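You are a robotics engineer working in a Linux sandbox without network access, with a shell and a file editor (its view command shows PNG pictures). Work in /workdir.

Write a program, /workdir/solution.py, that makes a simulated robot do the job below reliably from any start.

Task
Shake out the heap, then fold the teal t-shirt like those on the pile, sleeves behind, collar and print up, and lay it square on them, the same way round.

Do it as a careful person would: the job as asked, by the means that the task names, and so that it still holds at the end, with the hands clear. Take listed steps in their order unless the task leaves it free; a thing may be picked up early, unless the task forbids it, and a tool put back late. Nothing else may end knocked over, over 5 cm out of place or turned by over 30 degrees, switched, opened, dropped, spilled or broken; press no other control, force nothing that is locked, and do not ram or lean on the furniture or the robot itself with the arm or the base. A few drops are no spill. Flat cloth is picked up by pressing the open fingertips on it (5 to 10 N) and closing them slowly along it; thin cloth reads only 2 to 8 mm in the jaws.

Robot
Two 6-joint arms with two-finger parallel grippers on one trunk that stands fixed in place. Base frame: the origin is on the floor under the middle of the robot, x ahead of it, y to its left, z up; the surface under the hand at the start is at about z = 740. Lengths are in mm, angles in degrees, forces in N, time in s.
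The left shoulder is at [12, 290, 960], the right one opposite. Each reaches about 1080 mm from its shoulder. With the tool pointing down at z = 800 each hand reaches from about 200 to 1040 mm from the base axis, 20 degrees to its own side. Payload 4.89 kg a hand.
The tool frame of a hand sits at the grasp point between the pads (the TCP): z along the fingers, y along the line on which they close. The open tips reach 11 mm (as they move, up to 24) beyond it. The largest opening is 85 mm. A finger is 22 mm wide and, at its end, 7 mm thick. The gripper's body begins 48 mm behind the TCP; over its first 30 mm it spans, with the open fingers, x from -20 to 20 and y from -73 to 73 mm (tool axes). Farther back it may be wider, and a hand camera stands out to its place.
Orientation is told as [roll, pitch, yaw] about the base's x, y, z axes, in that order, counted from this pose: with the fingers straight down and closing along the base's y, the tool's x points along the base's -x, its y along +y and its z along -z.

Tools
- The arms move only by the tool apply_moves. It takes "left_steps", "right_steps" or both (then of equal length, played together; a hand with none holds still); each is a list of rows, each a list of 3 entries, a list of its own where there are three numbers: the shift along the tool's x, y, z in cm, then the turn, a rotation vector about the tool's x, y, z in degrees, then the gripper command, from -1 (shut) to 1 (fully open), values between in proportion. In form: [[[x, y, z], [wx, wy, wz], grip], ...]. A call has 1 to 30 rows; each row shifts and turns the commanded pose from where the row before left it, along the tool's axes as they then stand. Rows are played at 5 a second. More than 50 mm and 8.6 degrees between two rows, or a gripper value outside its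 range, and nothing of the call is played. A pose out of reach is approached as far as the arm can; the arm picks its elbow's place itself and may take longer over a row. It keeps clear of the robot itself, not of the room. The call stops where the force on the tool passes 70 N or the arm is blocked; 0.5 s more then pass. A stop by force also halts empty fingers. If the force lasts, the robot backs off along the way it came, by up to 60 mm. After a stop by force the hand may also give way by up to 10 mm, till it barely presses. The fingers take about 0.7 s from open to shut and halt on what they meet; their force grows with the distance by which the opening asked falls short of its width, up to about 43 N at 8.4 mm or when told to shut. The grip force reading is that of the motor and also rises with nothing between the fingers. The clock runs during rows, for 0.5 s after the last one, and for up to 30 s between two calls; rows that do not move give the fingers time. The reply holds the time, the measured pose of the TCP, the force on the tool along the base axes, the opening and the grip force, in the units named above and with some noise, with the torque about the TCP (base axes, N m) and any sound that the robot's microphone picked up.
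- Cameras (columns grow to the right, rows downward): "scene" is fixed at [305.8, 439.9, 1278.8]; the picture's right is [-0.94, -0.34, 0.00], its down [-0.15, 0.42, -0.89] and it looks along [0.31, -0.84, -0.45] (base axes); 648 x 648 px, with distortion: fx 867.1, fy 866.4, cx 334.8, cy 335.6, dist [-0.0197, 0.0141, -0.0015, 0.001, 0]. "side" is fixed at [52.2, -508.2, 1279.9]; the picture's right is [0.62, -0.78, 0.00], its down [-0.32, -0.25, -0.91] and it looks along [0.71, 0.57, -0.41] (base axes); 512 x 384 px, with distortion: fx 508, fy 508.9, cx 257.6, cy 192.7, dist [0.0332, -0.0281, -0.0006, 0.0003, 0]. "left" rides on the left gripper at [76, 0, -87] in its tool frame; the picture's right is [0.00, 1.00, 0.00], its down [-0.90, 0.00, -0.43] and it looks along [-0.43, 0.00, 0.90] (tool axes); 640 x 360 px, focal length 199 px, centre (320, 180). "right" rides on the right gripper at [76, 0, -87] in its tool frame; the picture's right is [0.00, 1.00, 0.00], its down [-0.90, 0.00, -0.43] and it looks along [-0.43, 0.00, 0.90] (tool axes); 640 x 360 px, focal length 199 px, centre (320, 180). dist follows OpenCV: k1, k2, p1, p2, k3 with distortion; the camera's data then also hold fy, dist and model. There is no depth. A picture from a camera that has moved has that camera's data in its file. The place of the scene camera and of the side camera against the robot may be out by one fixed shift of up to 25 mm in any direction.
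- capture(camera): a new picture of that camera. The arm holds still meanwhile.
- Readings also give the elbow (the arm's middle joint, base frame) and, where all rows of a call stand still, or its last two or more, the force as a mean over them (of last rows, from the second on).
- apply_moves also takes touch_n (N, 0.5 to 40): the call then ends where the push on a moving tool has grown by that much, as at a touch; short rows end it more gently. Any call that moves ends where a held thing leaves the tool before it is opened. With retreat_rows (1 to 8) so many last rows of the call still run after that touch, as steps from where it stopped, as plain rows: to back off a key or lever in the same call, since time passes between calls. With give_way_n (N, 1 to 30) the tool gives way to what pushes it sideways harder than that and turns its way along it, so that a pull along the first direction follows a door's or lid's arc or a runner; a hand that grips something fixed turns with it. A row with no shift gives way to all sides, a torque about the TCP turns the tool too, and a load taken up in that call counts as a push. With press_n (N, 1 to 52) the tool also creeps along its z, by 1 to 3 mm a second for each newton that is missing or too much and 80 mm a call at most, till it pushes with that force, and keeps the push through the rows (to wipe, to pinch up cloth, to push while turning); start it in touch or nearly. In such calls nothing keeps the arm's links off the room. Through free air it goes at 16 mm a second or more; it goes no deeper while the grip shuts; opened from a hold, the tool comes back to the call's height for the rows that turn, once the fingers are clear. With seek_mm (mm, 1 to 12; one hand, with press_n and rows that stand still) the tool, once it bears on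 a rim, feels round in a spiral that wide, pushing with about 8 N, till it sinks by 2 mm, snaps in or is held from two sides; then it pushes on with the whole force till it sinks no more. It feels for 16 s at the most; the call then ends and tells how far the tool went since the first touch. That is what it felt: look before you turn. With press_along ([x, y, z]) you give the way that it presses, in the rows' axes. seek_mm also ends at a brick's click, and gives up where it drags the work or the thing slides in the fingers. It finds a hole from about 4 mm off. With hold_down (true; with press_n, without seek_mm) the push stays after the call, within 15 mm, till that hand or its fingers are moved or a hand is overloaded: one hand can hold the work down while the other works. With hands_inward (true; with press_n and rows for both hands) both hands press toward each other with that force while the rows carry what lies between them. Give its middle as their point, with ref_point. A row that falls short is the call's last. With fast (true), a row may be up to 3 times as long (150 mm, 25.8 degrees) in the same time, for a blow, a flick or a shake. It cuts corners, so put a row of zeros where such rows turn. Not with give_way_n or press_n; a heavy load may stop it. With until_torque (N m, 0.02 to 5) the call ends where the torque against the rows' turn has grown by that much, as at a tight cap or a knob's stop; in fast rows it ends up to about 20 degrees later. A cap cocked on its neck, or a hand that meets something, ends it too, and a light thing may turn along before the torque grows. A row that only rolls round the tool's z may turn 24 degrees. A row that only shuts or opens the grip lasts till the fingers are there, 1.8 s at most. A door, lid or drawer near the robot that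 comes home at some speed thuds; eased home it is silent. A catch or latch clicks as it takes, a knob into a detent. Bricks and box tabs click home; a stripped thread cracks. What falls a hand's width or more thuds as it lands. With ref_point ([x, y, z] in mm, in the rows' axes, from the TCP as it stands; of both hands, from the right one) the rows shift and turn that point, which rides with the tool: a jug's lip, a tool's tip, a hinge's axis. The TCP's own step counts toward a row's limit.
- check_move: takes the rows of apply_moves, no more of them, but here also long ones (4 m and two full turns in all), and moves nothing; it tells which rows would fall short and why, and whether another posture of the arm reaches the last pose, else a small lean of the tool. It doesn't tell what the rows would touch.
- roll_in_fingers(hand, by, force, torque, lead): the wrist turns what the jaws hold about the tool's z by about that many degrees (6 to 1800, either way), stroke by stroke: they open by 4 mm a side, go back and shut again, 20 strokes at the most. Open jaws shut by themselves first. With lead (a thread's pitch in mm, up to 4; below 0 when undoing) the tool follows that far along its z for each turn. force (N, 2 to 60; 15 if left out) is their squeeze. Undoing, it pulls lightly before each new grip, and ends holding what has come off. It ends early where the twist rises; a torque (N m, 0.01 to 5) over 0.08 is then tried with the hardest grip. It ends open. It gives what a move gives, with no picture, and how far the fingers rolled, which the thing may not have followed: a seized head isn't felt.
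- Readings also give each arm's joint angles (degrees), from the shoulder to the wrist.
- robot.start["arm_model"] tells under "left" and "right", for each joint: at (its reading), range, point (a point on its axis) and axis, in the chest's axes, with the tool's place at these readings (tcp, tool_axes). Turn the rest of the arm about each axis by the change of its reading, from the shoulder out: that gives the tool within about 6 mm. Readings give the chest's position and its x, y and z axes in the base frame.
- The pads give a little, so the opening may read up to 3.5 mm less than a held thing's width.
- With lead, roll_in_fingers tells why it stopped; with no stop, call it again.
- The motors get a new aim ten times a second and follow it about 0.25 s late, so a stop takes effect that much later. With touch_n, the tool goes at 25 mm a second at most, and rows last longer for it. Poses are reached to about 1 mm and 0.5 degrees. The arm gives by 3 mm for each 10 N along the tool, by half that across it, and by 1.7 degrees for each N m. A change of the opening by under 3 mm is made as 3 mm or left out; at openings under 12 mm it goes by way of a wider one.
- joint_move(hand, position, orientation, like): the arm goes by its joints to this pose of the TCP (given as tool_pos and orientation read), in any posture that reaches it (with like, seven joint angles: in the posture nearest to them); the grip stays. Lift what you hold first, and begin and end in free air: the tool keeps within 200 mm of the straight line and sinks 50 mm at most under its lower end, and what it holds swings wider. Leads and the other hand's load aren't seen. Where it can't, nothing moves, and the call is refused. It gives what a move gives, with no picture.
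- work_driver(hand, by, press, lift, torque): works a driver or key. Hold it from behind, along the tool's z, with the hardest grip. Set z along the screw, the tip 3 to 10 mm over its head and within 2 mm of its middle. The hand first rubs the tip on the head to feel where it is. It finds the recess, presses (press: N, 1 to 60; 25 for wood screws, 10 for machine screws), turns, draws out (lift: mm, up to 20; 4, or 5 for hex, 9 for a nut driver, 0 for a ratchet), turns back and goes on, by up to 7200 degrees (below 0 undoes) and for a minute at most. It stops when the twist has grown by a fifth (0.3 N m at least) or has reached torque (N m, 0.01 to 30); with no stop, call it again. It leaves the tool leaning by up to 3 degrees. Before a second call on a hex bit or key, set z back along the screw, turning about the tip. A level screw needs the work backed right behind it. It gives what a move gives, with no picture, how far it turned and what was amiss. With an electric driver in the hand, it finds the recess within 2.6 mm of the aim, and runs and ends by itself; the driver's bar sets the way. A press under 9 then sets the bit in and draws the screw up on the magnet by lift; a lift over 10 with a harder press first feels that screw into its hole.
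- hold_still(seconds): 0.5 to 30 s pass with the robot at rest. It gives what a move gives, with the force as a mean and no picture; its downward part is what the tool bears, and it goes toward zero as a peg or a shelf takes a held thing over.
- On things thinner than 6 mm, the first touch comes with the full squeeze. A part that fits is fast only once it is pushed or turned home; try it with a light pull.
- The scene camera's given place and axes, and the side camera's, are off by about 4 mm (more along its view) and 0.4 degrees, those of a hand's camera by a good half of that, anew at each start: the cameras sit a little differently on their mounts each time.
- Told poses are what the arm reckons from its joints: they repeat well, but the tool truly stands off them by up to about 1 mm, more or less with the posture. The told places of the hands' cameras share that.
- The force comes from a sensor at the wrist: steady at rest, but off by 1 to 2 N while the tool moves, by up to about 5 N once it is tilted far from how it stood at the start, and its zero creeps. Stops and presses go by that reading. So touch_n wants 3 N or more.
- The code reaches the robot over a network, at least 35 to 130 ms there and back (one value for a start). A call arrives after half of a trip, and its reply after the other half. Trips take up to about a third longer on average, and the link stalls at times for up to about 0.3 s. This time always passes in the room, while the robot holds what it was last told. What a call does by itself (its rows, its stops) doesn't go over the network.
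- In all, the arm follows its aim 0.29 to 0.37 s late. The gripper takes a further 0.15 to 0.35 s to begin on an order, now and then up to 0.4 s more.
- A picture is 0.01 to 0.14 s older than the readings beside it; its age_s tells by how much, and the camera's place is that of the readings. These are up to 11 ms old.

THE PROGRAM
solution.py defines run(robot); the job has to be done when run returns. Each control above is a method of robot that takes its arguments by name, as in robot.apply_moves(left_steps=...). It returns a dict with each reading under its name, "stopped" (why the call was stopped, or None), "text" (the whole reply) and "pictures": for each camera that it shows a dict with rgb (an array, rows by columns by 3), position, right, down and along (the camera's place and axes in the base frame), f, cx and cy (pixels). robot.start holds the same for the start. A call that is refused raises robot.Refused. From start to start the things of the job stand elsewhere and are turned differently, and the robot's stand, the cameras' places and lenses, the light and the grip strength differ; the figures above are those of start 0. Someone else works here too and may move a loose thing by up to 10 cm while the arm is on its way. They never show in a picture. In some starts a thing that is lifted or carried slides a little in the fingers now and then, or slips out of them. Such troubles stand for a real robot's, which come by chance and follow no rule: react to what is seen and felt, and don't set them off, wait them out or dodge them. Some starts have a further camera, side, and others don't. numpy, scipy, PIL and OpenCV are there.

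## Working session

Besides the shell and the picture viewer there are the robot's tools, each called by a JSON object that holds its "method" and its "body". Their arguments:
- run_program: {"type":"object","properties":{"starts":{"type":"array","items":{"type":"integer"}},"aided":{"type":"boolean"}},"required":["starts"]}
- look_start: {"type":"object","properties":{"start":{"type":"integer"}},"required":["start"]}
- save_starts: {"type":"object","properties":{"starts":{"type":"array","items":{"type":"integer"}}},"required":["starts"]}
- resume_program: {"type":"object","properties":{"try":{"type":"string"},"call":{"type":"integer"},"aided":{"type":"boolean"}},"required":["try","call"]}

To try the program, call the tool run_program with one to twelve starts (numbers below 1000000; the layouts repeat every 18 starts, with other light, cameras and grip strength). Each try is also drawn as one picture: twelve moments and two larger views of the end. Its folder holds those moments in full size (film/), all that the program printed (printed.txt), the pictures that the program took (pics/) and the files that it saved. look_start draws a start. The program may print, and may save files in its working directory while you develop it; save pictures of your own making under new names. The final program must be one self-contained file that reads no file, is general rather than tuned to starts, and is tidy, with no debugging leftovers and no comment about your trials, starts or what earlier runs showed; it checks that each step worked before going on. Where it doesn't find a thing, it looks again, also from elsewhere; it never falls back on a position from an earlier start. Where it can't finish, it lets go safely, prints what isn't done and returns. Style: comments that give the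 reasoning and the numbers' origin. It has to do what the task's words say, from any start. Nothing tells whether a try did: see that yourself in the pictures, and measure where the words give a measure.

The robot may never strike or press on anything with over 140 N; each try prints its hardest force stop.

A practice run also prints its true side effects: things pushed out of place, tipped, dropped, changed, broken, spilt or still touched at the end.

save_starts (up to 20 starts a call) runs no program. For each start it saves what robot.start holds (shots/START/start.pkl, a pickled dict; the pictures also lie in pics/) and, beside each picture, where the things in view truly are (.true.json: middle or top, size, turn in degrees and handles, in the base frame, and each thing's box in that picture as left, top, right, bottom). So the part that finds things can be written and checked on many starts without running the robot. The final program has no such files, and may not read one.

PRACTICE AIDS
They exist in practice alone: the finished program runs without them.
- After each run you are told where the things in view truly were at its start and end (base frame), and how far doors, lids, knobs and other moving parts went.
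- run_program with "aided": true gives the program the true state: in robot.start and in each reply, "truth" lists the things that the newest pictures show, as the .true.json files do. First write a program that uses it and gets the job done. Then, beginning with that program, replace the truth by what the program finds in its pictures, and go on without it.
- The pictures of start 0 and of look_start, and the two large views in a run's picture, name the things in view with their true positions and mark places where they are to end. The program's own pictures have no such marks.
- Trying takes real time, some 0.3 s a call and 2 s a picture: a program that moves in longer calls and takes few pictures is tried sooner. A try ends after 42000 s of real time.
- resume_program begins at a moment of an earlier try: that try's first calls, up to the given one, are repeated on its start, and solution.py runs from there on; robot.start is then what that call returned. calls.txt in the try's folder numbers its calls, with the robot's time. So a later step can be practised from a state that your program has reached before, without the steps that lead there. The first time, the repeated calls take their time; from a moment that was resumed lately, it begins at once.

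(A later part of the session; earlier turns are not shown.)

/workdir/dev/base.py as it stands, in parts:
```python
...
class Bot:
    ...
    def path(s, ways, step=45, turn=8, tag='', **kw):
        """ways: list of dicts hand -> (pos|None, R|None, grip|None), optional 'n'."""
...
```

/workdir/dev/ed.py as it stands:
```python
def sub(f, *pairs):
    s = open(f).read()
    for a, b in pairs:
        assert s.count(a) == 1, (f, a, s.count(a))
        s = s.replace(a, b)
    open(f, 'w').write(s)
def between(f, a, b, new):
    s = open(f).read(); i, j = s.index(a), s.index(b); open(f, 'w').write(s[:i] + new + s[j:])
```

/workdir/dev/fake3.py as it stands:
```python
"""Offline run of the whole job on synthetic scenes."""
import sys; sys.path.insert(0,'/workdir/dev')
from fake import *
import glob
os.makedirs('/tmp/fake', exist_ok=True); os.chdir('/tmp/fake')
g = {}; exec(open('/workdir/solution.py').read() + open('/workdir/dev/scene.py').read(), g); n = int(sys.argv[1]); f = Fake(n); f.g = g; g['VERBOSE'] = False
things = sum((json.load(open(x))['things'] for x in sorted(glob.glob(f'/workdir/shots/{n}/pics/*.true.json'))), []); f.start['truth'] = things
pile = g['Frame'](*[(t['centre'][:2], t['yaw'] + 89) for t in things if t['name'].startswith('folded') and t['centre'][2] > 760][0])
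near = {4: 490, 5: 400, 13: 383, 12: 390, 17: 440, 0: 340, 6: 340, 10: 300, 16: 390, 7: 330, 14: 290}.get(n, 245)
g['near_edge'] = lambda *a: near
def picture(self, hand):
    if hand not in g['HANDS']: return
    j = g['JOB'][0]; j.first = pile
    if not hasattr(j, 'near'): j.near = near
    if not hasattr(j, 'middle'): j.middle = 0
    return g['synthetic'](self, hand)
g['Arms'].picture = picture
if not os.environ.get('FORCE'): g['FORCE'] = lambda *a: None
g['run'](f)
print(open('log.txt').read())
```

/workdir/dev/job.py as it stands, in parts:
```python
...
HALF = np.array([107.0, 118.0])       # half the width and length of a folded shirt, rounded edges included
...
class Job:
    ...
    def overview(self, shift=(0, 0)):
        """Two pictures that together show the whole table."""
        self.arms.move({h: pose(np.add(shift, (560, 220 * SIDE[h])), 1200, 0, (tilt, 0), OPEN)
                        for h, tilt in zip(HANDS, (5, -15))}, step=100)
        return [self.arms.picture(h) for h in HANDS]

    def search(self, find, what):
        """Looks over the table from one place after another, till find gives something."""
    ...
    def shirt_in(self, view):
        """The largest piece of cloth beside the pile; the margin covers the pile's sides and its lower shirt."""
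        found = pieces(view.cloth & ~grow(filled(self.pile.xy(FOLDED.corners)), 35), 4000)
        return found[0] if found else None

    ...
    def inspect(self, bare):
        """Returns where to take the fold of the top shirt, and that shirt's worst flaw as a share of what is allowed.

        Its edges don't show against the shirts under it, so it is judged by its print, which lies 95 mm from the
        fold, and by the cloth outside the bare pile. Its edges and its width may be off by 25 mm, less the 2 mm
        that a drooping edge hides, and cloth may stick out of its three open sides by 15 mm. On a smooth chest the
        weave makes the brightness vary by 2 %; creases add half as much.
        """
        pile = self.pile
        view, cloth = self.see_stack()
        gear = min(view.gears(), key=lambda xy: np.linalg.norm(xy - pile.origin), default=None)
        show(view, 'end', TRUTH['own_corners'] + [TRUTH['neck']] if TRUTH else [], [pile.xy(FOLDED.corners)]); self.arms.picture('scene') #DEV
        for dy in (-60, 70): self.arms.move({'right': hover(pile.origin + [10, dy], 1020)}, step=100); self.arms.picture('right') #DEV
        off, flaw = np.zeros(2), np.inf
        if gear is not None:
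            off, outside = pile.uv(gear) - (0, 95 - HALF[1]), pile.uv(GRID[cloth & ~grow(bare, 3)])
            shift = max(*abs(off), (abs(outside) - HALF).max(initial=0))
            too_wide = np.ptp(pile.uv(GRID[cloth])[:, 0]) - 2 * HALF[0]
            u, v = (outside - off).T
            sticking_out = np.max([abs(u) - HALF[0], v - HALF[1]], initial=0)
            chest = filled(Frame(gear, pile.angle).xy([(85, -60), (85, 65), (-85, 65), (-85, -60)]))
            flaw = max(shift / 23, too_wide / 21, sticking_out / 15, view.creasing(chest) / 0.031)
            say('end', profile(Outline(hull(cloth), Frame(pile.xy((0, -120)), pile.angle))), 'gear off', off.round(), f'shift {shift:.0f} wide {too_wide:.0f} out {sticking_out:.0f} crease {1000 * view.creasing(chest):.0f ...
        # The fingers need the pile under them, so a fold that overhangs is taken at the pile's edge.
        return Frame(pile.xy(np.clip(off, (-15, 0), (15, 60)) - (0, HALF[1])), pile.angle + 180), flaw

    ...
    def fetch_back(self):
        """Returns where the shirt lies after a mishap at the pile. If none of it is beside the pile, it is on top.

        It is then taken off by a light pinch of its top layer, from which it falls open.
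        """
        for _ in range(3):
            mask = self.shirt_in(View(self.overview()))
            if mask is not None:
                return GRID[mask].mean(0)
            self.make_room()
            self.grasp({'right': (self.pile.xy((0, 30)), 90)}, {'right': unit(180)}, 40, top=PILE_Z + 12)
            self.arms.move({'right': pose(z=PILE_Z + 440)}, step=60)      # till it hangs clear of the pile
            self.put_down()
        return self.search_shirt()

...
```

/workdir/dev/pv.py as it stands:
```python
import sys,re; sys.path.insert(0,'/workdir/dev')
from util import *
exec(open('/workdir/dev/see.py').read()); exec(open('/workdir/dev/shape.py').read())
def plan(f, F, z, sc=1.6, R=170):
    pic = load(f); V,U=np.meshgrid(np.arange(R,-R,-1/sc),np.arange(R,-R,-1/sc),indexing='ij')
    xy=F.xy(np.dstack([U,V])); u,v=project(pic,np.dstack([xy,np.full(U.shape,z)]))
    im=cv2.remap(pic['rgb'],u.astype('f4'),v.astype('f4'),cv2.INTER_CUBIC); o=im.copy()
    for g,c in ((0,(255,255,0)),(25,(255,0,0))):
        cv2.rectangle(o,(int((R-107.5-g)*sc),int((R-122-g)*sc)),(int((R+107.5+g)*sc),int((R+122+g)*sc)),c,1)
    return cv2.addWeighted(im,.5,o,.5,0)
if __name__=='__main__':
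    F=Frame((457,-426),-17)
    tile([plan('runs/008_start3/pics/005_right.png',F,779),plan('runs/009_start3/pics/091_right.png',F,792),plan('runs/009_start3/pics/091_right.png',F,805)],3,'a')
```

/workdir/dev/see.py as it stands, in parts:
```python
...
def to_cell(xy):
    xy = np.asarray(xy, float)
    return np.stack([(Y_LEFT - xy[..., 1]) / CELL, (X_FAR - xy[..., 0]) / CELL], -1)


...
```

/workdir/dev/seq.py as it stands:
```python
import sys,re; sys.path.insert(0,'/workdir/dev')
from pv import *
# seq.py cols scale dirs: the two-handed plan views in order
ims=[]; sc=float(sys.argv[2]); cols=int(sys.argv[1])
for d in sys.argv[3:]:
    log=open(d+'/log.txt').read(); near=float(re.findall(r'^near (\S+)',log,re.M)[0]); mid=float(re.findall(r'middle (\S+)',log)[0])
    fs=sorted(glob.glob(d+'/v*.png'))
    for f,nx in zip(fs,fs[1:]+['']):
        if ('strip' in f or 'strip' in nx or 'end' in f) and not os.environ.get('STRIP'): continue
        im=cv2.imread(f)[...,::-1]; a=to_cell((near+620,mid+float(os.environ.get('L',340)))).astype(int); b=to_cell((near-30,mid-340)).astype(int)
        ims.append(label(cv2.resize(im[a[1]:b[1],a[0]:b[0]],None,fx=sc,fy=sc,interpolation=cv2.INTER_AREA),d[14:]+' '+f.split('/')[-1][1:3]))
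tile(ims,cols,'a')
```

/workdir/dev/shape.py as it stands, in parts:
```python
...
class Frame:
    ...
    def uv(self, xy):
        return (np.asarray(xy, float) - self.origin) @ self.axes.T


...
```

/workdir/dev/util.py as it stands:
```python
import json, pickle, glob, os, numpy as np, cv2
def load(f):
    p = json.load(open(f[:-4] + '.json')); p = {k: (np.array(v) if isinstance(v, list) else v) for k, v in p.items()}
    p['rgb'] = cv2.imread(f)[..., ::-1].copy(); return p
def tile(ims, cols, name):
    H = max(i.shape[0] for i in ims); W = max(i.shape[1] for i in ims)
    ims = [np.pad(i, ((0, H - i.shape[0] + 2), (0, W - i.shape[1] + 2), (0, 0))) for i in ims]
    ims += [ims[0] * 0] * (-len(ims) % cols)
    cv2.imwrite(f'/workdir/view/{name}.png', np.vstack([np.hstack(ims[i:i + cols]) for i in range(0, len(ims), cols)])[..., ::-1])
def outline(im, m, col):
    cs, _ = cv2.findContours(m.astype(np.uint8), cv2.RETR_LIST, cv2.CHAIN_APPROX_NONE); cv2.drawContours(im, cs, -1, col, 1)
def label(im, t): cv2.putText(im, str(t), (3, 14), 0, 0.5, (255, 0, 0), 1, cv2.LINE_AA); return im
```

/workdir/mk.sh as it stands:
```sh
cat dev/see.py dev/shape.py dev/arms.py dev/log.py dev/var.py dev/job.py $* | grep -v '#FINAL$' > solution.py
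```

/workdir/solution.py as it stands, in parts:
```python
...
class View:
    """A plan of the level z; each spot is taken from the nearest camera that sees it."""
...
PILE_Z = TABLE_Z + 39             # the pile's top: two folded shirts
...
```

View /workdir/view/a.png

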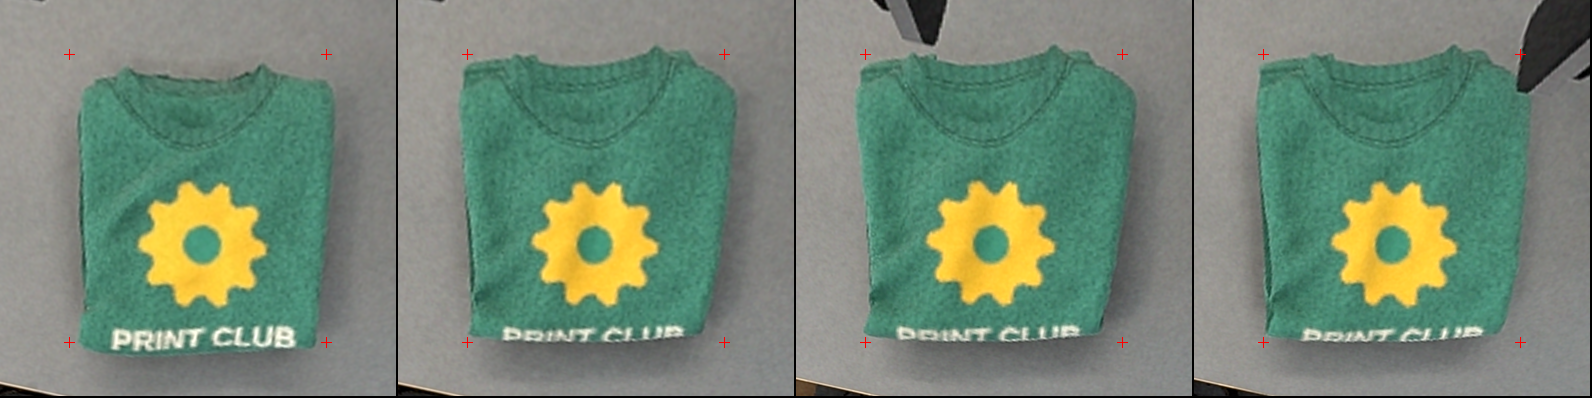

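```bash
cd /workdir/dev; python3 - <<'E'
from ed import *
sub('job.py',
 ("""            u, v = (outside - off).T
            sticking_out = np.max([abs(u) - HALF[0], v - HALF[1]], initial=0)
""", """            u, v = (outside - pile.uv(gear)).T
            sticking_out = np.max([abs(u) - HALF[0], v - 160], initial=0)
"""),
 ("""which lies 95 mm from the
        fold, and by the cloth outside the bare pile. Its edges and its width may be off by 25 mm, less the 2 mm
        that a drooping edge hides, and cloth may stick out of its three open sides by 15 mm. On a smooth chest the
        weave makes the brightness vary by 2 %; creases add half as much.
""", """which lies 95 mm from the
        fold and 160 mm from the collar's tips, and by the cloth outside the bare pile. Its edges and its width may
        be off by 25 mm, less the 2 mm that a drooping edge hides, and cloth may stick out of it by 15 mm. On a
        smooth chest the weave makes the brightness vary by 2 %; creases add half as much.
"""))
E
cd ..; sh final.sh; python3 dev/lint.py; sh mk.sh; for n in 4 8 15 12; do FORCE=1 python3 dev/fake3.py $n | grep -E '^Done|Not done|Mishap|EXC|!!!|Error' | cut -c1-200 | uniq -c | head; done; cat dev/var.py | head -6
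```

```text
1036 lines
      1 Mishap: forced.
      1 Mishap: the cloth is out of reach.
      1 Not done: the shirt is nowhere to be seen.
      1 Done: the shirt lies folded on the pile.
      1 Done: the shirt lies folded on the pile.
      1 Mishap: the shirt does not lie neatly on the pile.
      1 Not done: the shirt is nowhere to be seen.

V = {}
def choose(robot):
    n = layout(robot); order = [17, 0, 2, 3, 7, 10, 11, 16, 13, 12, 4, 8]; k = order.index(n) if n in order else n % 12
    V.update(force=(None, None, None, None, None, None, None, 'hang2', 'hang1', 'pile', 'packet', None)[k], first=(60, 120, 180, 240, 300, 90, 200, 0, 0, 0, 0, 270)[k])
    say('layout', n, V)
```

```bash
cd /workdir; FORCE=1 python3 dev/fake3.py 4 | grep -A22 "TROUBLE forced" | sed 's/F\[[^]]*\]//g' | cut -c1-170
```

```text
TROUBLE forced
  [    2] t=92.2   | l [504, 61, 890] [29, -39, -70]  o30.0 | r [504, -59, 890] [-29, -39, 70]  o30.0
  [    2] t=93.0   | l [504, 61, 950] [29, -39, -70]  o30.0 | r [504, -59, 950] [-29, -39, 70]  o30.0
  [    2] t=94.6   | l [560, 220, 1200] [0, -5, 0]  o85.0 | r [560, -220, 1200] [0, 15, 0]  o85.0
near 490
  [    3] t=96.0   | l [480, 300, 1120] [0, 0, 0]  o85.0 | r [640, -522, 1080] [0, 5, 0]  o85.0
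pile [ 665. -522.] 9.0 0.98 truth None None middle 0
  [    3] t=97.2   | l [400, 540, 1120] [0, 0, 0]  o85.0 | r [640, -522, 1080] [0, 5, 0]  o85.0
  [    3] t=98.8   | l [400, 540, 1120] [0, 0, 0]  o85.0 | r [615, 0, 1030] [0, 5, 0]  o85.0
  [    3] t=99.6   | l [400, 540, 1120] [0, 0, 0]  o85.0 | r [615, 0, 1030] [0, 5, 0]  o85.0
  [    3] t=101.8   | l [400, 540, 1120] [0, 0, 0]  o85.0 | r [741, -85, 742] [0, 0, -40]  o55.0
  [    3] t=103.0 {'press_n': 7.0}  | l [400, 540, 1120] [0, 0, 0]  o85.0 | r [741, -85, 742] [0, 0, -40]  o4.0
  [    3] t=105.4   | l [400, 540, 1120] [0, 0, 0]  o85.0 | r [570, 100, 1290] [-4, -11, 60]  o4.0
  [    3] t=107.2   | l [400, 540, 1120] [0, 0, 0]  o85.0 | r [570, 100, 1290] [-4, -11, 60]  o4.0
  [    3] t=111.2   | l [400, 540, 1120] [0, 0, 0]  o85.0 | r [990, -104, 770] [-12, -12, 61]  o4.0
  [    3] t=112.8   | l [603, 65, 1130] [0, 5, 0]  o85.0 | r [990, -104, 770] [-12, -12, 61]  o4.0
strip length 716.0660712554685
TROUBLE the cloth is out of reach
  [    3] t=114.0   | l [603, 65, 1190] [0, 5, 0]  o30.0 | r [990, -104, 770] [-12, -12, 61]  o4.0
  [    3] t=116.4   | l [390, 450, 1150] [0, 0, 0]  o85.0 | r [990, -104, 950] [-17, -16, 62]  o4.0
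  [    3] t=119.6   | l [390, 450, 1150] [0, 0, 0]  o85.0 | r [640, 0, 775] [0, 0, 60]  o4.0
  [    3] t=120.8   | l [390, 450, 1150] [0, 0, 0]  o85.0 | r [640, 0, 835] [0, 0, 60]  o30.0
  [    3] t=121.8   | l [390, 450, 1150] [0, 0, 0]  o85.0 | r [640, 0, 950] [0, 0, 60]  o30.0
```

```bash
cd /workdir/dev; python3 - <<'E'
from ed import *
sub('job.py', ("self.shirt_in(View(self.overview()))", "self.shirt_in(View(self.overview(), PILE_Z))"))
E
cd ..; sh mk.sh; python3 -c "import ast;ast.parse(open('solution.py').read())"; python3 -c "print([next(s for s in range(144,200) if s%18==n) for n in [17, 0, 2, 3, 7, 10, 11, 16, 13, 12, 4, 8]])"
```

```text
[161, 144, 146, 147, 151, 154, 155, 160, 157, 156, 148, 152]
```

{"method": "run_program", "body": {"starts": [161,144,146,147,151,154,155,160,157,156,148,152], "aided": true}}

```text
start 161: the program ran to its end; ended at 492 s after 228 calls; force stops 0; side effects: none; picture: runs/029_start161/film.png
truly, at the start (base frame, mm): teal t-shirt middle [731.0, 17.0, 775.0], its own corners (two of the hem, then the upper outer ends) [[744.0, -47.0, 741.0], [707.0, 13.0, 741.0], [761.0, 119.0, 741.0], [773.0, 34.0, 741.0]], the middle of its top edge [755.0, 29.0, 816.0], 17% lying open; folded teal t-shirt middle [666.0, -290.0, 771.0], turned -82.0 degrees; folded teal t-shirt middle [678.0, -279.0, 750.0], turned -85.0 degrees
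truly, at the end (base frame, mm): teal t-shirt middle [567.0, 80.0, 748.0], its own corners (two of the hem, then the upper outer ends) [[511.0, 386.0, 742.0], [721.0, 157.0, 751.0], [502.0, -149.0, 760.0], [770.0, 122.0, 745.0]], the middle of its top edge [582.0, -94.0, 744.0], 53% lying open; folded teal t-shirt middle [666.0, -290.0, 771.0], turned -82.0 degrees; folded teal t-shirt middle [678.0, -279.0, 750.0], turned -85.0 degrees
Mishap: the shirt does not come to lie flat.
EXC SystemError('budget')

start 144: the program ran to its end; ended at 351 s after 181 calls; force stops 0; side effects: none; picture: runs/029_start144/film.png
truly, at the start (base frame, mm): teal t-shirt middle [637.0, -92.0, 775.0], its own corners (two of the hem, then the upper outer ends) [[684.0, -138.0, 741.0], [620.0, -110.0, 741.0], [603.0, 9.0, 741.0], [662.0, -54.0, 741.0]], the middle of its top edge [651.0, -69.0, 816.0], 17% lying open; folded teal t-shirt middle [505.0, -430.0, 771.0], turned -80.0 degrees; folded teal t-shirt middle [517.0, -418.0, 750.0], turned -83.0 degrees
truly, at the end (base frame, mm): teal t-shirt middle [502.0, -425.0, 797.0], its own corners (two of the hem, then the upper outer ends) [[584.0, -341.0, 784.0], [604.0, -476.0, 790.0], [571.0, -434.0, 794.0], [494.0, -371.0, 796.0]], the middle of its top edge [625.0, -402.0, 776.0], 28% lying open; folded teal t-shirt middle [505.0, -430.0, 771.0], turned -80.0 degrees; folded teal t-shirt middle [517.0, -418.0, 750.0], turned -83.0 degrees
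Mishap: the shirt has not come apart.
Done: the shirt lies folded on the pile.

start 146: the program ran to its end; ended at 371 s after 186 calls; force stops 0; side effects: none; picture: runs/029_start146/film.png
truly, at the start (base frame, mm): teal t-shirt middle [544.0, -23.0, 775.0], its own corners (two of the hem, then the upper outer ends) [[576.0, -80.0, 741.0], [523.0, -34.0, 741.0], [541.0, 84.0, 741.0], [579.0, 7.0, 741.0]], the middle of its top edge [564.0, -4.0, 816.0], 17% lying open; folded teal t-shirt middle [474.0, -446.0, 771.0], turned -76.0 degrees; folded teal t-shirt middle [484.0, -433.0, 750.0], turned -79.0 degrees; yellow filament refill middle [953.0, -625.0, 815.0], turned -95.0 degrees
truly, at the end (base frame, mm): teal t-shirt middle [468.0, -444.0, 795.0], its own corners (two of the hem, then the upper outer ends) [[555.0, -385.0, 787.0], [569.0, -452.0, 789.0], [525.0, -489.0, 793.0], [518.0, -432.0, 790.0]], the middle of its top edge [594.0, -417.0, 779.0], 28% lying open; folded teal t-shirt middle [474.0, -446.0, 771.0], turned -76.0 degrees; folded teal t-shirt middle [484.0, -433.0, 750.0], turned -79.0 degrees
Done: the shirt lies folded on the pile.

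start 147: the program ran to its end; ended at 469 s after 225 calls; force stops 0; side effects: none; picture: runs/029_start147/film.png
truly, at the start (base frame, mm): teal t-shirt middle [527.0, -72.0, 775.0], its own corners (two of the hem, then the upper outer ends) [[565.0, -124.0, 741.0], [507.0, -86.0, 741.0], [512.0, 34.0, 741.0], [558.0, -39.0, 741.0]], the middle of its top edge [544.0, -51.0, 816.0], 17% lying open; folded teal t-shirt middle [457.0, -426.0, 771.0], turned -107.0 degrees; folded teal t-shirt middle [467.0, -426.0, 750.0], turned -110.0 degrees
truly, at the end (base frame, mm): teal t-shirt middle [523.0, -5.0, 748.0], its own corners (two of the hem, then the upper outer ends) [[434.0, -257.0, 772.0], [638.0, -91.0, 755.0], [459.0, 265.0, 747.0], [715.0, -108.0, 748.0]], the middle of its top edge [617.0, 155.0, 742.0], 59% lying open; folded teal t-shirt middle [457.0, -426.0, 771.0], turned -107.0 degrees; folded teal t-shirt middle [467.0, -426.0, 750.0], turned -110.0 degrees
Mishap: the shirt does not come to lie flat.
EXC SystemError('budget')

start 151: the program ran to its end; ended at 178 s after 98 calls; force stops 0; side effects: none; picture: runs/029_start151/film.png
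truly, at the start (base frame, mm): teal t-shirt middle [509.0, 85.0, 775.0], its own corners (two of the hem, then the upper outer ends) [[530.0, 23.0, 741.0], [486.0, 77.0, 741.0], [524.0, 190.0, 741.0], [548.0, 107.0, 741.0]], the middle of its top edge [531.0, 100.0, 816.0], 17% lying open; folded teal t-shirt middle [525.0, -284.0, 771.0], turned -105.0 degrees; folded teal t-shirt middle [535.0, -285.0, 750.0], turned -108.0 degrees
truly, at the end (base frame, mm): teal t-shirt middle [517.0, -278.0, 796.0], its own corners (two of the hem, then the upper outer ends) [[636.0, -252.0, 786.0], [605.0, -350.0, 799.0], [534.0, -338.0, 797.0], [522.0, -231.0, 790.0]], the middle of its top edge [632.0, -325.0, 784.0], 27% lying open; folded teal t-shirt middle [525.0, -284.0, 771.0], turned -105.0 degrees; folded teal t-shirt middle [535.0, -285.0, 750.0], turned -108.0 degrees
Done: the shirt lies folded on the pile.

start 154: the program ran to its end; ended at 241 s after 134 calls; force stops 0; side effects: none; picture: runs/029_start154/film.png
truly, at the start (base frame, mm): teal t-shirt middle [584.0, 129.0, 775.0], its own corners (two of the hem, then the upper outer ends) [[629.0, 81.0, 741.0], [567.0, 112.0, 741.0], [556.0, 231.0, 741.0], [611.0, 166.0, 741.0]], the middle of its top edge [599.0, 152.0, 816.0], 17% lying open; folded teal t-shirt middle [500.0, -312.0, 771.0], turned -87.0 degrees; folded teal t-shirt middle [510.0, -305.0, 750.0], turned -89.0 degrees
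truly, at the end (base frame, mm): teal t-shirt middle [490.0, -321.0, 793.0], its own corners (two of the hem, then the upper outer ends) [[606.0, -264.0, 793.0], [602.0, -412.0, 763.0], [548.0, -380.0, 793.0], [507.0, -329.0, 787.0]], the middle of its top edge [610.0, -299.0, 786.0], 29% lying open; folded teal t-shirt middle [499.0, -311.0, 771.0], turned -86.0 degrees; folded teal t-shirt middle [510.0, -305.0, 750.0], turned -89.0 degrees
Done: the shirt lies folded on the pile.

start 155: the program ran to its end; ended at 477 s after 217 calls; force stops 0; side effects: none; picture: runs/029_start155/film.png
truly, at the start (base frame, mm): teal t-shirt middle [569.0, -56.0, 775.0], its own corners (two of the hem, then the upper outer ends) [[600.0, -113.0, 741.0], [547.0, -67.0, 741.0], [566.0, 51.0, 741.0], [604.0, -27.0, 741.0]], the middle of its top edge [589.0, -37.0, 816.0], 17% lying open; folded teal t-shirt middle [478.0, -449.0, 771.0], turned -84.0 degrees; folded teal t-shirt middle [490.0, -440.0, 750.0], turned -86.0 degrees
truly, at the end (base frame, mm): teal t-shirt middle [534.0, 2.0, 747.0], its own corners (two of the hem, then the upper outer ends) [[658.0, -43.0, 751.0], [414.0, -279.0, 763.0], [750.0, -120.0, 742.0], [432.0, 277.0, 742.0]], the middle of its top edge [644.0, 149.0, 742.0], 62% lying open; folded teal t-shirt middle [478.0, -449.0, 771.0], turned -84.0 degrees; folded teal t-shirt middle [490.0, -440.0, 750.0], turned -86.0 degrees
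Mishap: the shirt does not come to lie flat.
EXC SystemError('budget')

start 160: the program ran to its end; ended at 461 s after 218 calls; force stops 0; side effects: none; picture: runs/029_start160/film.png
truly, at the start (base frame, mm): teal t-shirt middle [605.0, 70.0, 775.0], its own corners (two of the hem, then the upper outer ends) [[610.0, 5.0, 741.0], [580.0, 68.0, 741.0], [646.0, 168.0, 741.0], [649.0, 82.0, 741.0]], the middle of its top edge [630.0, 79.0, 816.0], 17% lying open; folded teal t-shirt middle [565.0, -291.0, 771.0], turned -60.0 degrees; folded teal t-shirt middle [571.0, -283.0, 750.0], turned -63.0 degrees
truly, at the end (base frame, mm): teal t-shirt middle [496.0, 153.0, 747.0], its own corners (two of the hem, then the upper outer ends) [[437.0, -140.0, 742.0], [618.0, 38.0, 742.0], [469.0, 405.0, 741.0], [701.0, 93.0, 744.0]], the middle of its top edge [545.0, 333.0, 742.0], 56% lying open; folded teal t-shirt middle [565.0, -291.0, 771.0], turned -60.0 degrees; folded teal t-shirt middle [571.0, -283.0, 750.0], turned -63.0 degrees
Mishap: the cloth has left the fingers.
Mishap: the shirt has not come apart.
EXC SystemError('budget')

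start 157: the program ran to its end; ended at 350 s after 182 calls; force stops 0; side effects: none; picture: runs/029_start157/film.png
truly, at the start (base frame, mm): teal t-shirt middle [658.0, 4.0, 775.0], its own corners (two of the hem, then the upper outer ends) [[688.0, -54.0, 741.0], [636.0, -7.0, 741.0], [657.0, 110.0, 741.0], [693.0, 32.0, 741.0]], the middle of its top edge [678.0, 23.0, 816.0], 17% lying open; folded teal t-shirt middle [570.0, -289.0, 771.0], turned -74.0 degrees; folded teal t-shirt middle [579.0, -276.0, 750.0], turned -77.0 degrees
truly, at the end (base frame, mm): teal t-shirt middle [557.0, -297.0, 797.0], its own corners (two of the hem, then the upper outer ends) [[652.0, -216.0, 792.0], [677.0, -311.0, 789.0], [569.0, -357.0, 791.0], [585.0, -325.0, 815.0]], the middle of its top edge [677.0, -270.0, 783.0], 27% lying open; folded teal t-shirt middle [570.0, -289.0, 771.0], turned -74.0 degrees; folded teal t-shirt middle [579.0, -276.0, 750.0], turned -77.0 degrees
Mishap: the cloth has left the fingers.
Mishap: the shirt has not come apart.
Done: the shirt lies folded on the pile.

start 156: the program ran to its end; ended at 438 s after 233 calls; force stops 0; side effects: none; picture: runs/029_start156/film.png
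truly, at the start (base frame, mm): teal t-shirt middle [601.0, -35.0, 775.0], its own corners (two of the hem, then the upper outer ends) [[617.0, -98.0, 741.0], [578.0, -41.0, 741.0], [625.0, 68.0, 741.0], [642.0, -16.0, 741.0]], the middle of its top edge [625.0, -22.0, 816.0], 17% lying open; folded teal t-shirt middle [563.0, -320.0, 771.0], turned -93.0 degrees; folded teal t-shirt middle [572.0, -320.0, 750.0], turned -96.0 degrees
truly, at the end (base frame, mm): teal t-shirt middle [555.0, -319.0, 797.0], its own corners (two of the hem, then the upper outer ends) [[669.0, -280.0, 788.0], [655.0, -384.0, 787.0], [588.0, -322.0, 786.0], [582.0, -253.0, 804.0]], the middle of its top edge [679.0, -331.0, 783.0], 27% lying open; folded teal t-shirt middle [563.0, -320.0, 771.0], turned -93.0 degrees; folded teal t-shirt middle [572.0, -320.0, 750.0], turned -96.0 degrees
Mishap: the shirt does not lie neatly on the pile.
Done: the shirt lies folded on the pile.

start 148: the program ran to its end; ended at 592 s after 289 calls; force stops 0; side effects: none; picture: runs/029_start148/film.png
truly, at the start (base frame, mm): teal t-shirt middle [745.0, -224.0, 775.0], its own corners (two of the hem, then the upper outer ends) [[771.0, -284.0, 741.0], [723.0, -234.0, 741.0], [753.0, -118.0, 741.0], [783.0, -199.0, 741.0]], the middle of its top edge [766.0, -208.0, 816.0], 17% lying open; folded teal t-shirt middle [663.0, -522.0, 771.0], turned -80.0 degrees; folded teal t-shirt middle [675.0, -510.0, 750.0], turned -82.0 degrees
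truly, at the end (base frame, mm): teal t-shirt middle [623.0, 10.0, 752.0], its own corners (two of the hem, then the upper outer ends) [[689.0, -142.0, 748.0], [555.0, -229.0, 742.0], [851.0, 42.0, 742.0], [543.0, 228.0, 757.0]], the middle of its top edge [609.0, 198.0, 741.0], 49% lying open; folded teal t-shirt middle [675.0, -510.0, 750.0], turned -82.0 degrees; folded teal t-shirt middle [663.0, -523.0, 771.0], turned -80.0 degrees
Mishap: forced.
Mishap: the shirt does not lie neatly on the pile.
EXC SystemError('budget')

start 152: the program ran to its end; ended at 212 s after 115 calls; force stops 0; side effects: none; picture: runs/029_start152/film.png
truly, at the start (base frame, mm): teal t-shirt middle [428.0, 117.0, 775.0], its own corners (two of the hem, then the upper outer ends) [[425.0, 52.0, 741.0], [403.0, 119.0, 741.0], [481.0, 210.0, 741.0], [473.0, 124.0, 741.0]], the middle of its top edge [454.0, 123.0, 816.0], 17% lying open; folded teal t-shirt middle [438.0, -255.0, 771.0], turned -112.0 degrees; folded teal t-shirt middle [448.0, -252.0, 750.0], turned -114.0 degrees
truly, at the end (base frame, mm): teal t-shirt middle [436.0, -256.0, 796.0], its own corners (two of the hem, then the upper outer ends) [[541.0, -273.0, 789.0], [505.0, -344.0, 787.0], [452.0, -307.0, 796.0], [467.0, -287.0, 800.0]], the middle of its top edge [552.0, -305.0, 775.0], 27% lying open; folded teal t-shirt middle [438.0, -255.0, 771.0], turned -112.0 degrees; folded teal t-shirt middle [448.0, -252.0, 750.0], turned -114.0 degrees
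Done: the shirt lies folded on the pile.
```

```bash
cd /workdir; for n in 161 147 155 160; do echo == $n; grep -E '^free|TROUBLE' runs/029_start$n/log.txt | sed -E 's/free \[[^]]*\]//; s/sleeve:\S+ side:\S+ //; s/spill \S+//' | cut -c1-150; done; python3 dev/seq.py 9 0.52 runs/029_start{161,147,155,160}
```

```text
== 161
 65 cover 0.35  collar:0.0/0.0 shoulder:0.0/0.1 hem:0.0/0.3 printed False known False hem None by_hem 0
 54 cover 0.55  collar:0.0/0.0 shoulder:0.0/0.3 hem:0.0/0.7 printed False known False hem None by_hem 0
 -151 cover 0.57  collar:0.7/0.9 shoulder:0.6/0.9 hem:0.0/0.0 printed False known True hem None by_hem 0
 177 cover 0.67  collar:0.0/0.0 shoulder:0.0/0.0 hem:0.7/0.9 printed True known False hem None by_hem 0
 -59 cover 0.46  collar:0.0/0.0 shoulder:0.0/0.0 hem:0.7/0.8 printed True known False hem (15, 143) by_hem 0
 -70 cover 0.75  collar:0.7/1.0 shoulder:0.3/1.0 hem:0.0/0.0 printed True known False hem None by_hem 1
 -63 cover 0.49  collar:0.0/0.0 shoulder:0.0/0.0 hem:0.6/0.8 printed True known False hem None by_hem 0
 -54 cover 0.41  collar:0.0/0.0 shoulder:0.0/0.0 hem:0.6/1.0 printed False known False hem None by_hem 0
 -55 cover 0.50  collar:0.0/0.0 shoulder:0.0/0.0 hem:0.7/0.9 printed True known False hem None by_hem 0
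 -51 cover 0.38  collar:0.0/0.0 shoulder:0.0/0.0 hem:0.7/1.0 printed False known False hem None by_hem 0
 -147 cover 0.54  collar:0.7/0.8 shoulder:0.5/0.7 hem:0.0/0.0 printed True known True hem None by_hem 0
 -92 cover 0.59  collar:0.0/0.0 shoulder:0.0/0.0 hem:0.6/0.7 printed False known False hem None by_hem 0
TROUBLE the shirt does not come to lie flat
== 147
 -25 cover 0.25  collar:0.0/0.0 shoulder:0.0/0.0 hem:0.4/0.9 printed False known False hem None by_hem 0
 164 cover 0.32  collar:0.0/0.3 shoulder:0.2/0.9 hem:0.0/0.0 printed False known False hem None by_hem 0
 -63 cover 0.44  collar:0.0/0.0 shoulder:0.0/0.2 hem:0.6/1.0 printed False known False hem None by_hem 0
 -65 cover 0.43  collar:0.0/0.0 shoulder:0.0/0.0 hem:0.5/1.0 printed False known False hem None by_hem 0
 -100 cover 0.42  collar:0.8/0.9 shoulder:0.1/0.7 hem:0.0/0.2 printed True known False hem None by_hem 0
 123 cover 0.52  collar:0.4/0.9 shoulder:0.1/0.9 hem:0.0/0.1 printed True known False hem None by_hem 0
 134 cover 0.60  collar:1.0/1.0 shoulder:0.9/1.0 hem:0.0/0.1 printed False known True hem None by_hem 0
 0 cover 0.75  collar:0.0/0.0 shoulder:0.0/0.0 hem:0.7/0.8 printed True known False hem (2, 153) by_hem 0
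 -2 cover 0.98  collar:0.7/0.9 shoulder:1.0/1.0 hem:0.4/0.8 printed True known True hem (0, 150) by_hem 1
 63 cover 0.53  collar:0.0/0.0 shoulder:0.0/0.0 hem:0.7/1.0 printed True known False hem None by_hem 0
 -137 cover 0.64  collar:0.9/0.9 shoulder:1.0/1.0 hem:0.0/0.0 printed False known True hem None by_hem 0
 -1 cover 0.73  collar:0.0/0.0 shoulder:0.0/0.0 hem:0.8/0.9 printed True known False hem (0, 151) by_hem 0
TROUBLE the shirt does not come to lie flat
== 155
 105 cover 0.35  collar:0.0/0.0 shoulder:0.0/0.0 hem:0.0/0.5 printed False known False hem None by_hem 0
 102 cover 0.41  collar:0.0/0.0 shoulder:0.0/0.5 hem:0.0/0.4 printed False known False hem None by_hem 0
 -126 cover 0.50  collar:0.9/0.9 shoulder:0.6/0.9 hem:0.0/0.0 printed False known True hem None by_hem 0
 -85 cover 0.61  collar:0.0/0.0 shoulder:0.0/0.0 hem:0.7/0.8 printed True known False hem (12, 136) by_hem 0
 -3 cover 0.82  collar:0.8/0.9 shoulder:0.1/1.0 hem:0.4/0.8 printed True known False hem (2, 134) by_hem 1
 -1 cover 0.80  collar:0.5/0.9 shoulder:0.6/1.0 hem:0.4/0.8 printed True known True hem None by_hem 2
 -30 cover 0.52  collar:0.0/0.0 shoulder:0.0/0.0 hem:0.1/1.0 printed True known False hem None by_hem 0
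 -140 cover 0.52  collar:0.8/1.0 shoulder:0.8/0.9 hem:0.0/0.0 printed False known True hem None by_hem 0
 98 cover 0.61  collar:0.0/0.0 shoulder:0.0/0.0 hem:0.4/0.9 printed False known False hem (5, 163) by_hem 0
 1 cover 0.91  collar:0.6/0.8 shoulder:0.7/0.9 hem:0.8/0.9 printed True known True hem (1, 155) by_hem 1
 180 cover 0.36  collar:0.0/0.0 shoulder:0.0/0.0 hem:0.7/0.9 printed True known False hem None by_hem 0
 -137 cover 0.57  collar:0.9/1.0 shoulder:1.0/1.0 hem:0.0/0.0 printed False known True hem None by_hem 0
TROUBLE the shirt does not come to lie flat
== 160
 -10 cover 0.71  collar:0.0/0.0 shoulder:0.0/0.0 hem:0.9/0.9 printed False known False hem (-11, 164) by_hem 0
TROUBLE the cloth has left the fingers
 39 cover 0.37  collar:0.0/0.0 shoulder:0.0/0.0 hem:0.4/0.7 printed False known False hem None by_hem 0
 -140 cover 0.60  collar:1.0/1.0 shoulder:0.9/1.0 hem:0.0/0.0 printed False known True hem None by_hem 0
 -2 cover 0.73  collar:0.0/0.0 shoulder:0.0/0.0 hem:0.8/1.0 printed True known False hem (-1, 151) by_hem 0
 -1 cover 0.92  collar:0.4/0.9 shoulder:0.9/0.9 hem:0.9/0.9 printed True known True hem (0, 153) by_hem 1
 -32 cover 0.53  collar:0.0/0.0 shoulder:0.0/0.0 hem:0.2/0.9 printed True known False hem None by_hem 0
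 -131 cover 0.60  collar:0.8/0.9 shoulder:0.9/1.0 hem:0.0/0.1 printed False known True hem None by_hem 0
 1 cover 0.73  collar:0.0/0.0 shoulder:0.0/0.0 hem:0.9/1.0 printed True known False hem (1, 162) by_hem 0
 3 cover 0.93  collar:0.7/0.8 shoulder:0.8/0.9 hem:0.8/0.9 printed True known True hem (3, 156) by_hem 1
 -31 cover 0.55  collar:0.0/0.0 shoulder:0.0/0.0 hem:0.0/0.7 printed True known False hem None by_hem 0
 -38 cover 0.23  collar:0.0/0.0 shoulder:0.0/0.0 hem:0.0/0.0 printed False known False hem None by_hem 0
TROUBLE the shirt has not come apart
```

View /workdir/view/a.png

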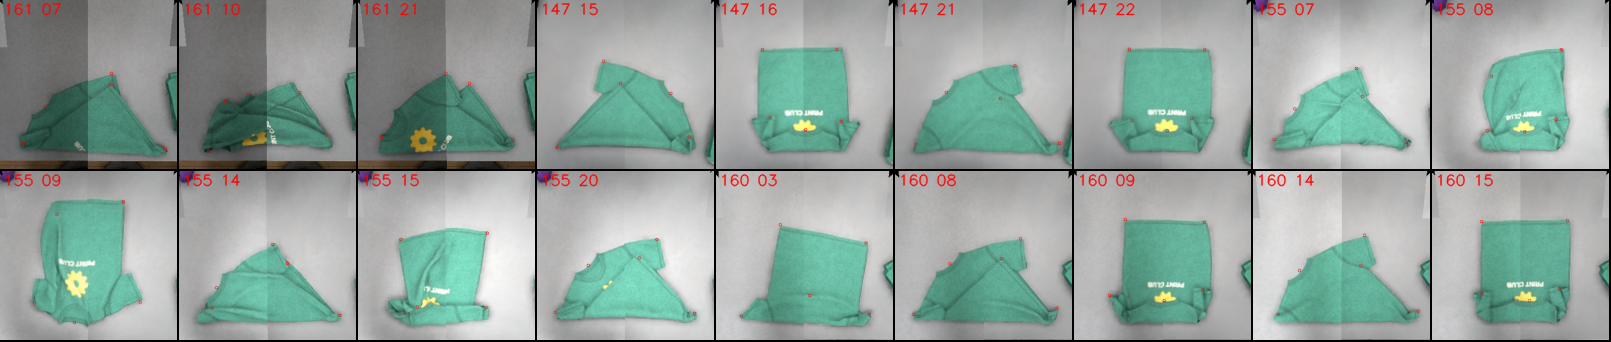

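```bash
cd /workdir; cat > dev/sq3.py <<'E'
import sys,re; sys.path.insert(0,'/workdir/dev')
from pv import *
ims=[]
for d in sys.argv[3:]:
    log=open(d+'/log.txt').read(); near=float(re.findall(r'^near (\S+)',log,re.M)[0]); mid=float(re.findall(r'middle (\S+)',log)[0])
    fs=sorted(glob.glob(d+'/v*.png')); strips=[i for i,f in enumerate(fs) if 'strip' in f]
    L=[l for l in log.split('\n') if l.startswith(('free','strip'))]; k=-1
    for prev,l in zip(['']+L,L):
        if l.startswith('strip'):
            k+=1
            if 'known True' in prev and float(re.search(r'cover (\S+)',prev).group(1))>.75 and 'printed True' in prev:
                for f in fs[strips[k]-1:strips[k]+2]:
                    im=cv2.imread(f)[...,::-1]; a=to_cell((near+570,mid+330)).astype(int); b=to_cell((near-30,mid-330)).astype(int); sc=float(sys.argv[2])
                    ims.append(label(cv2.resize(im[a[1]:b[1],a[0]:b[0]],None,fx=sc,fy=sc,interpolation=cv2.INTER_AREA),d[14:]+' '+f.split('/')[-1][1:3]))
tile(ims,int(sys.argv[1]),'a')
E
python3 dev/sq3.py 6 0.8 runs/029_*;  for n in 144 146 151 152 154 156 157 148; do echo == $n; grep -E '^free|TROUBLE|^end' runs/029_start$n/log.txt | sed -E 's/free \[[^]]*\]//; s/collar.*hem:\S+//; s/spill \S+//; s/^end.* top/END top/' | cut -c1-150; done
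```

```text
== 144
TROUBLE the shirt has not come apart
 91 cover 0.53   printed False known False hem (13, 194) by_hem 0
 79 cover 0.93   printed True known True hem None by_hem 1
 138 cover 0.39   printed True known False hem None by_hem 0
 -56 cover 0.50   printed False known False hem None by_hem 0
 -145 cover 0.53   printed False known True hem None by_hem 0
 -85 cover 0.63   printed False known False hem (11, 168) by_hem 0
 1 cover 0.91   printed False known True hem (0, 159) by_hem 1
END top 825.0 neck [ 10. 242.] gear off [ 7. 12.] shift 12 wide 2 out 3 crease 16 flaw 53
== 146
 111 cover 0.32   printed False known False hem None by_hem 0
 -12 cover 0.32   printed False known False hem None by_hem 0
 -21 cover 0.43   printed False known False hem (-19, 148) by_hem 0
 81 cover 0.78   printed True known False hem None by_hem 1
 137 cover 0.53   printed False known True hem None by_hem 0
 -10 cover 0.38   printed True known False hem None by_hem 0
 -134 cover 0.62   printed True known True hem None by_hem 0
 2 cover 0.73   printed False known False hem (2, 161) by_hem 0
 2 cover 0.93   printed False known True hem (0, 153) by_hem 1
END top 823.0 neck [ -2. 240.] gear off [-1. 15.] shift 15 wide -2 out 7 crease 21 flaw 68
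== 151
 128 cover 0.56   printed False known True hem None by_hem 0
 -12 cover 0.67   printed False known False hem (-7, 170) by_hem 0
 -2 cover 0.91   printed False known True hem (-2, 161) by_hem 1
END top 817.0 neck [-10. 236.] gear off [-3. -2.] shift 5 wide -5 out 3 crease 18 flaw 57
== 152
 86 cover 0.44   printed False known False hem None by_hem 0
 134 cover 0.63   printed True known True hem None by_hem 0
 4 cover 0.76   printed False known False hem (4, 160) by_hem 0
 2 cover 0.97   printed False known True hem (-1, 159) by_hem 1
END top 817.0 neck [  1. 241.] gear off [ 6. 18.] shift 18 wide 6 out 8 crease 24 flaw 80
== 154
 -138 cover 0.56   printed True known False hem None by_hem 0
 135 cover 0.53   printed False known True hem None by_hem 0
 -14 cover 0.65   printed False known False hem (-20, 155) by_hem 0
 -1 cover 0.91   printed False known True hem (1, 141) by_hem 1
END top 823.0 neck [  7. 235.] gear off [5. 8.] shift 8 wide 9 out 13 crease 47 flaw 152
END top 813.0 neck [  5. 231.] gear off [-1. -6.] shift 11 wide 11 out 11 crease 24 flaw 77
== 156
 -9 cover 0.70   printed False known False hem (-11, 167) by_hem 0
 1 cover 0.94   printed False known True hem (0, 162) by_hem 1
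END top 812.0 neck [ 14. 239.] gear off [8. 8.] shift 8 wide -8 out 3 crease 15 flaw 48
TROUBLE the shirt does not lie neatly on the pile
 -83 cover 0.49   printed True known False hem None by_hem 0
 163 cover 0.35   printed True known False hem None by_hem 0
 -136 cover 0.59   printed True known True hem None by_hem 0
 18 cover 0.68   printed False known False hem (14, 171) by_hem 0
 0 cover 0.96   printed False known True hem (0, 157) by_hem 1
END top 821.0 neck [ -2. 235.] gear off [5. 3.] shift 5 wide 3 out 9 crease 20 flaw 66
== 157
 -8 cover 0.70   printed False known False hem (-9, 166) by_hem 0
TROUBLE the cloth has left the fingers
TROUBLE the shirt has not come apart
 130 cover 0.63   printed False known True hem None by_hem 0
 0 cover 0.74   printed True known False hem (0, 161) by_hem 0
 0 cover 0.90   printed True known True hem (0, 159) by_hem 1
 -28 cover 0.56   printed True known False hem (-27, 155) by_hem 0
 0 cover 0.95   printed False known True hem (-1, 158) by_hem 1
END top 822.0 neck [ -7. 229.] gear off [-4.  1.] shift 7 wide -1 out 1 crease 24 flaw 78
== 148
 -7 cover 0.69   printed False known False hem (-7, 166) by_hem 0
 -1 cover 0.94   printed False known True hem (0, 161) by_hem 1
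TROUBLE forced
 172 cover 0.23   printed False known False hem None by_hem 0
 -53 cover 0.53   printed True known False hem None by_hem 0
 -53 cover 0.48   printed False known False hem None by_hem 0
 2 cover 0.66   printed False known False hem (-6, 169) by_hem 0
 5 cover 0.87   printed True known True hem (0, 158) by_hem 1
 -24 cover 0.57   printed True known False hem (-26, 148) by_hem 0
 2 cover 0.93   printed False known True hem (1, 152) by_hem 1
END top 821.0 neck [  4. 228.] gear off [ 7. -6.] shift 10 wide 6 out 17 crease 27 flaw 116
END top 827.0 neck [-36. 246.] gear off [-13.   2.] shift 27 wide 51 out 38 crease 39 flaw 253
TROUBLE the shirt does not lie neatly on the pile
```

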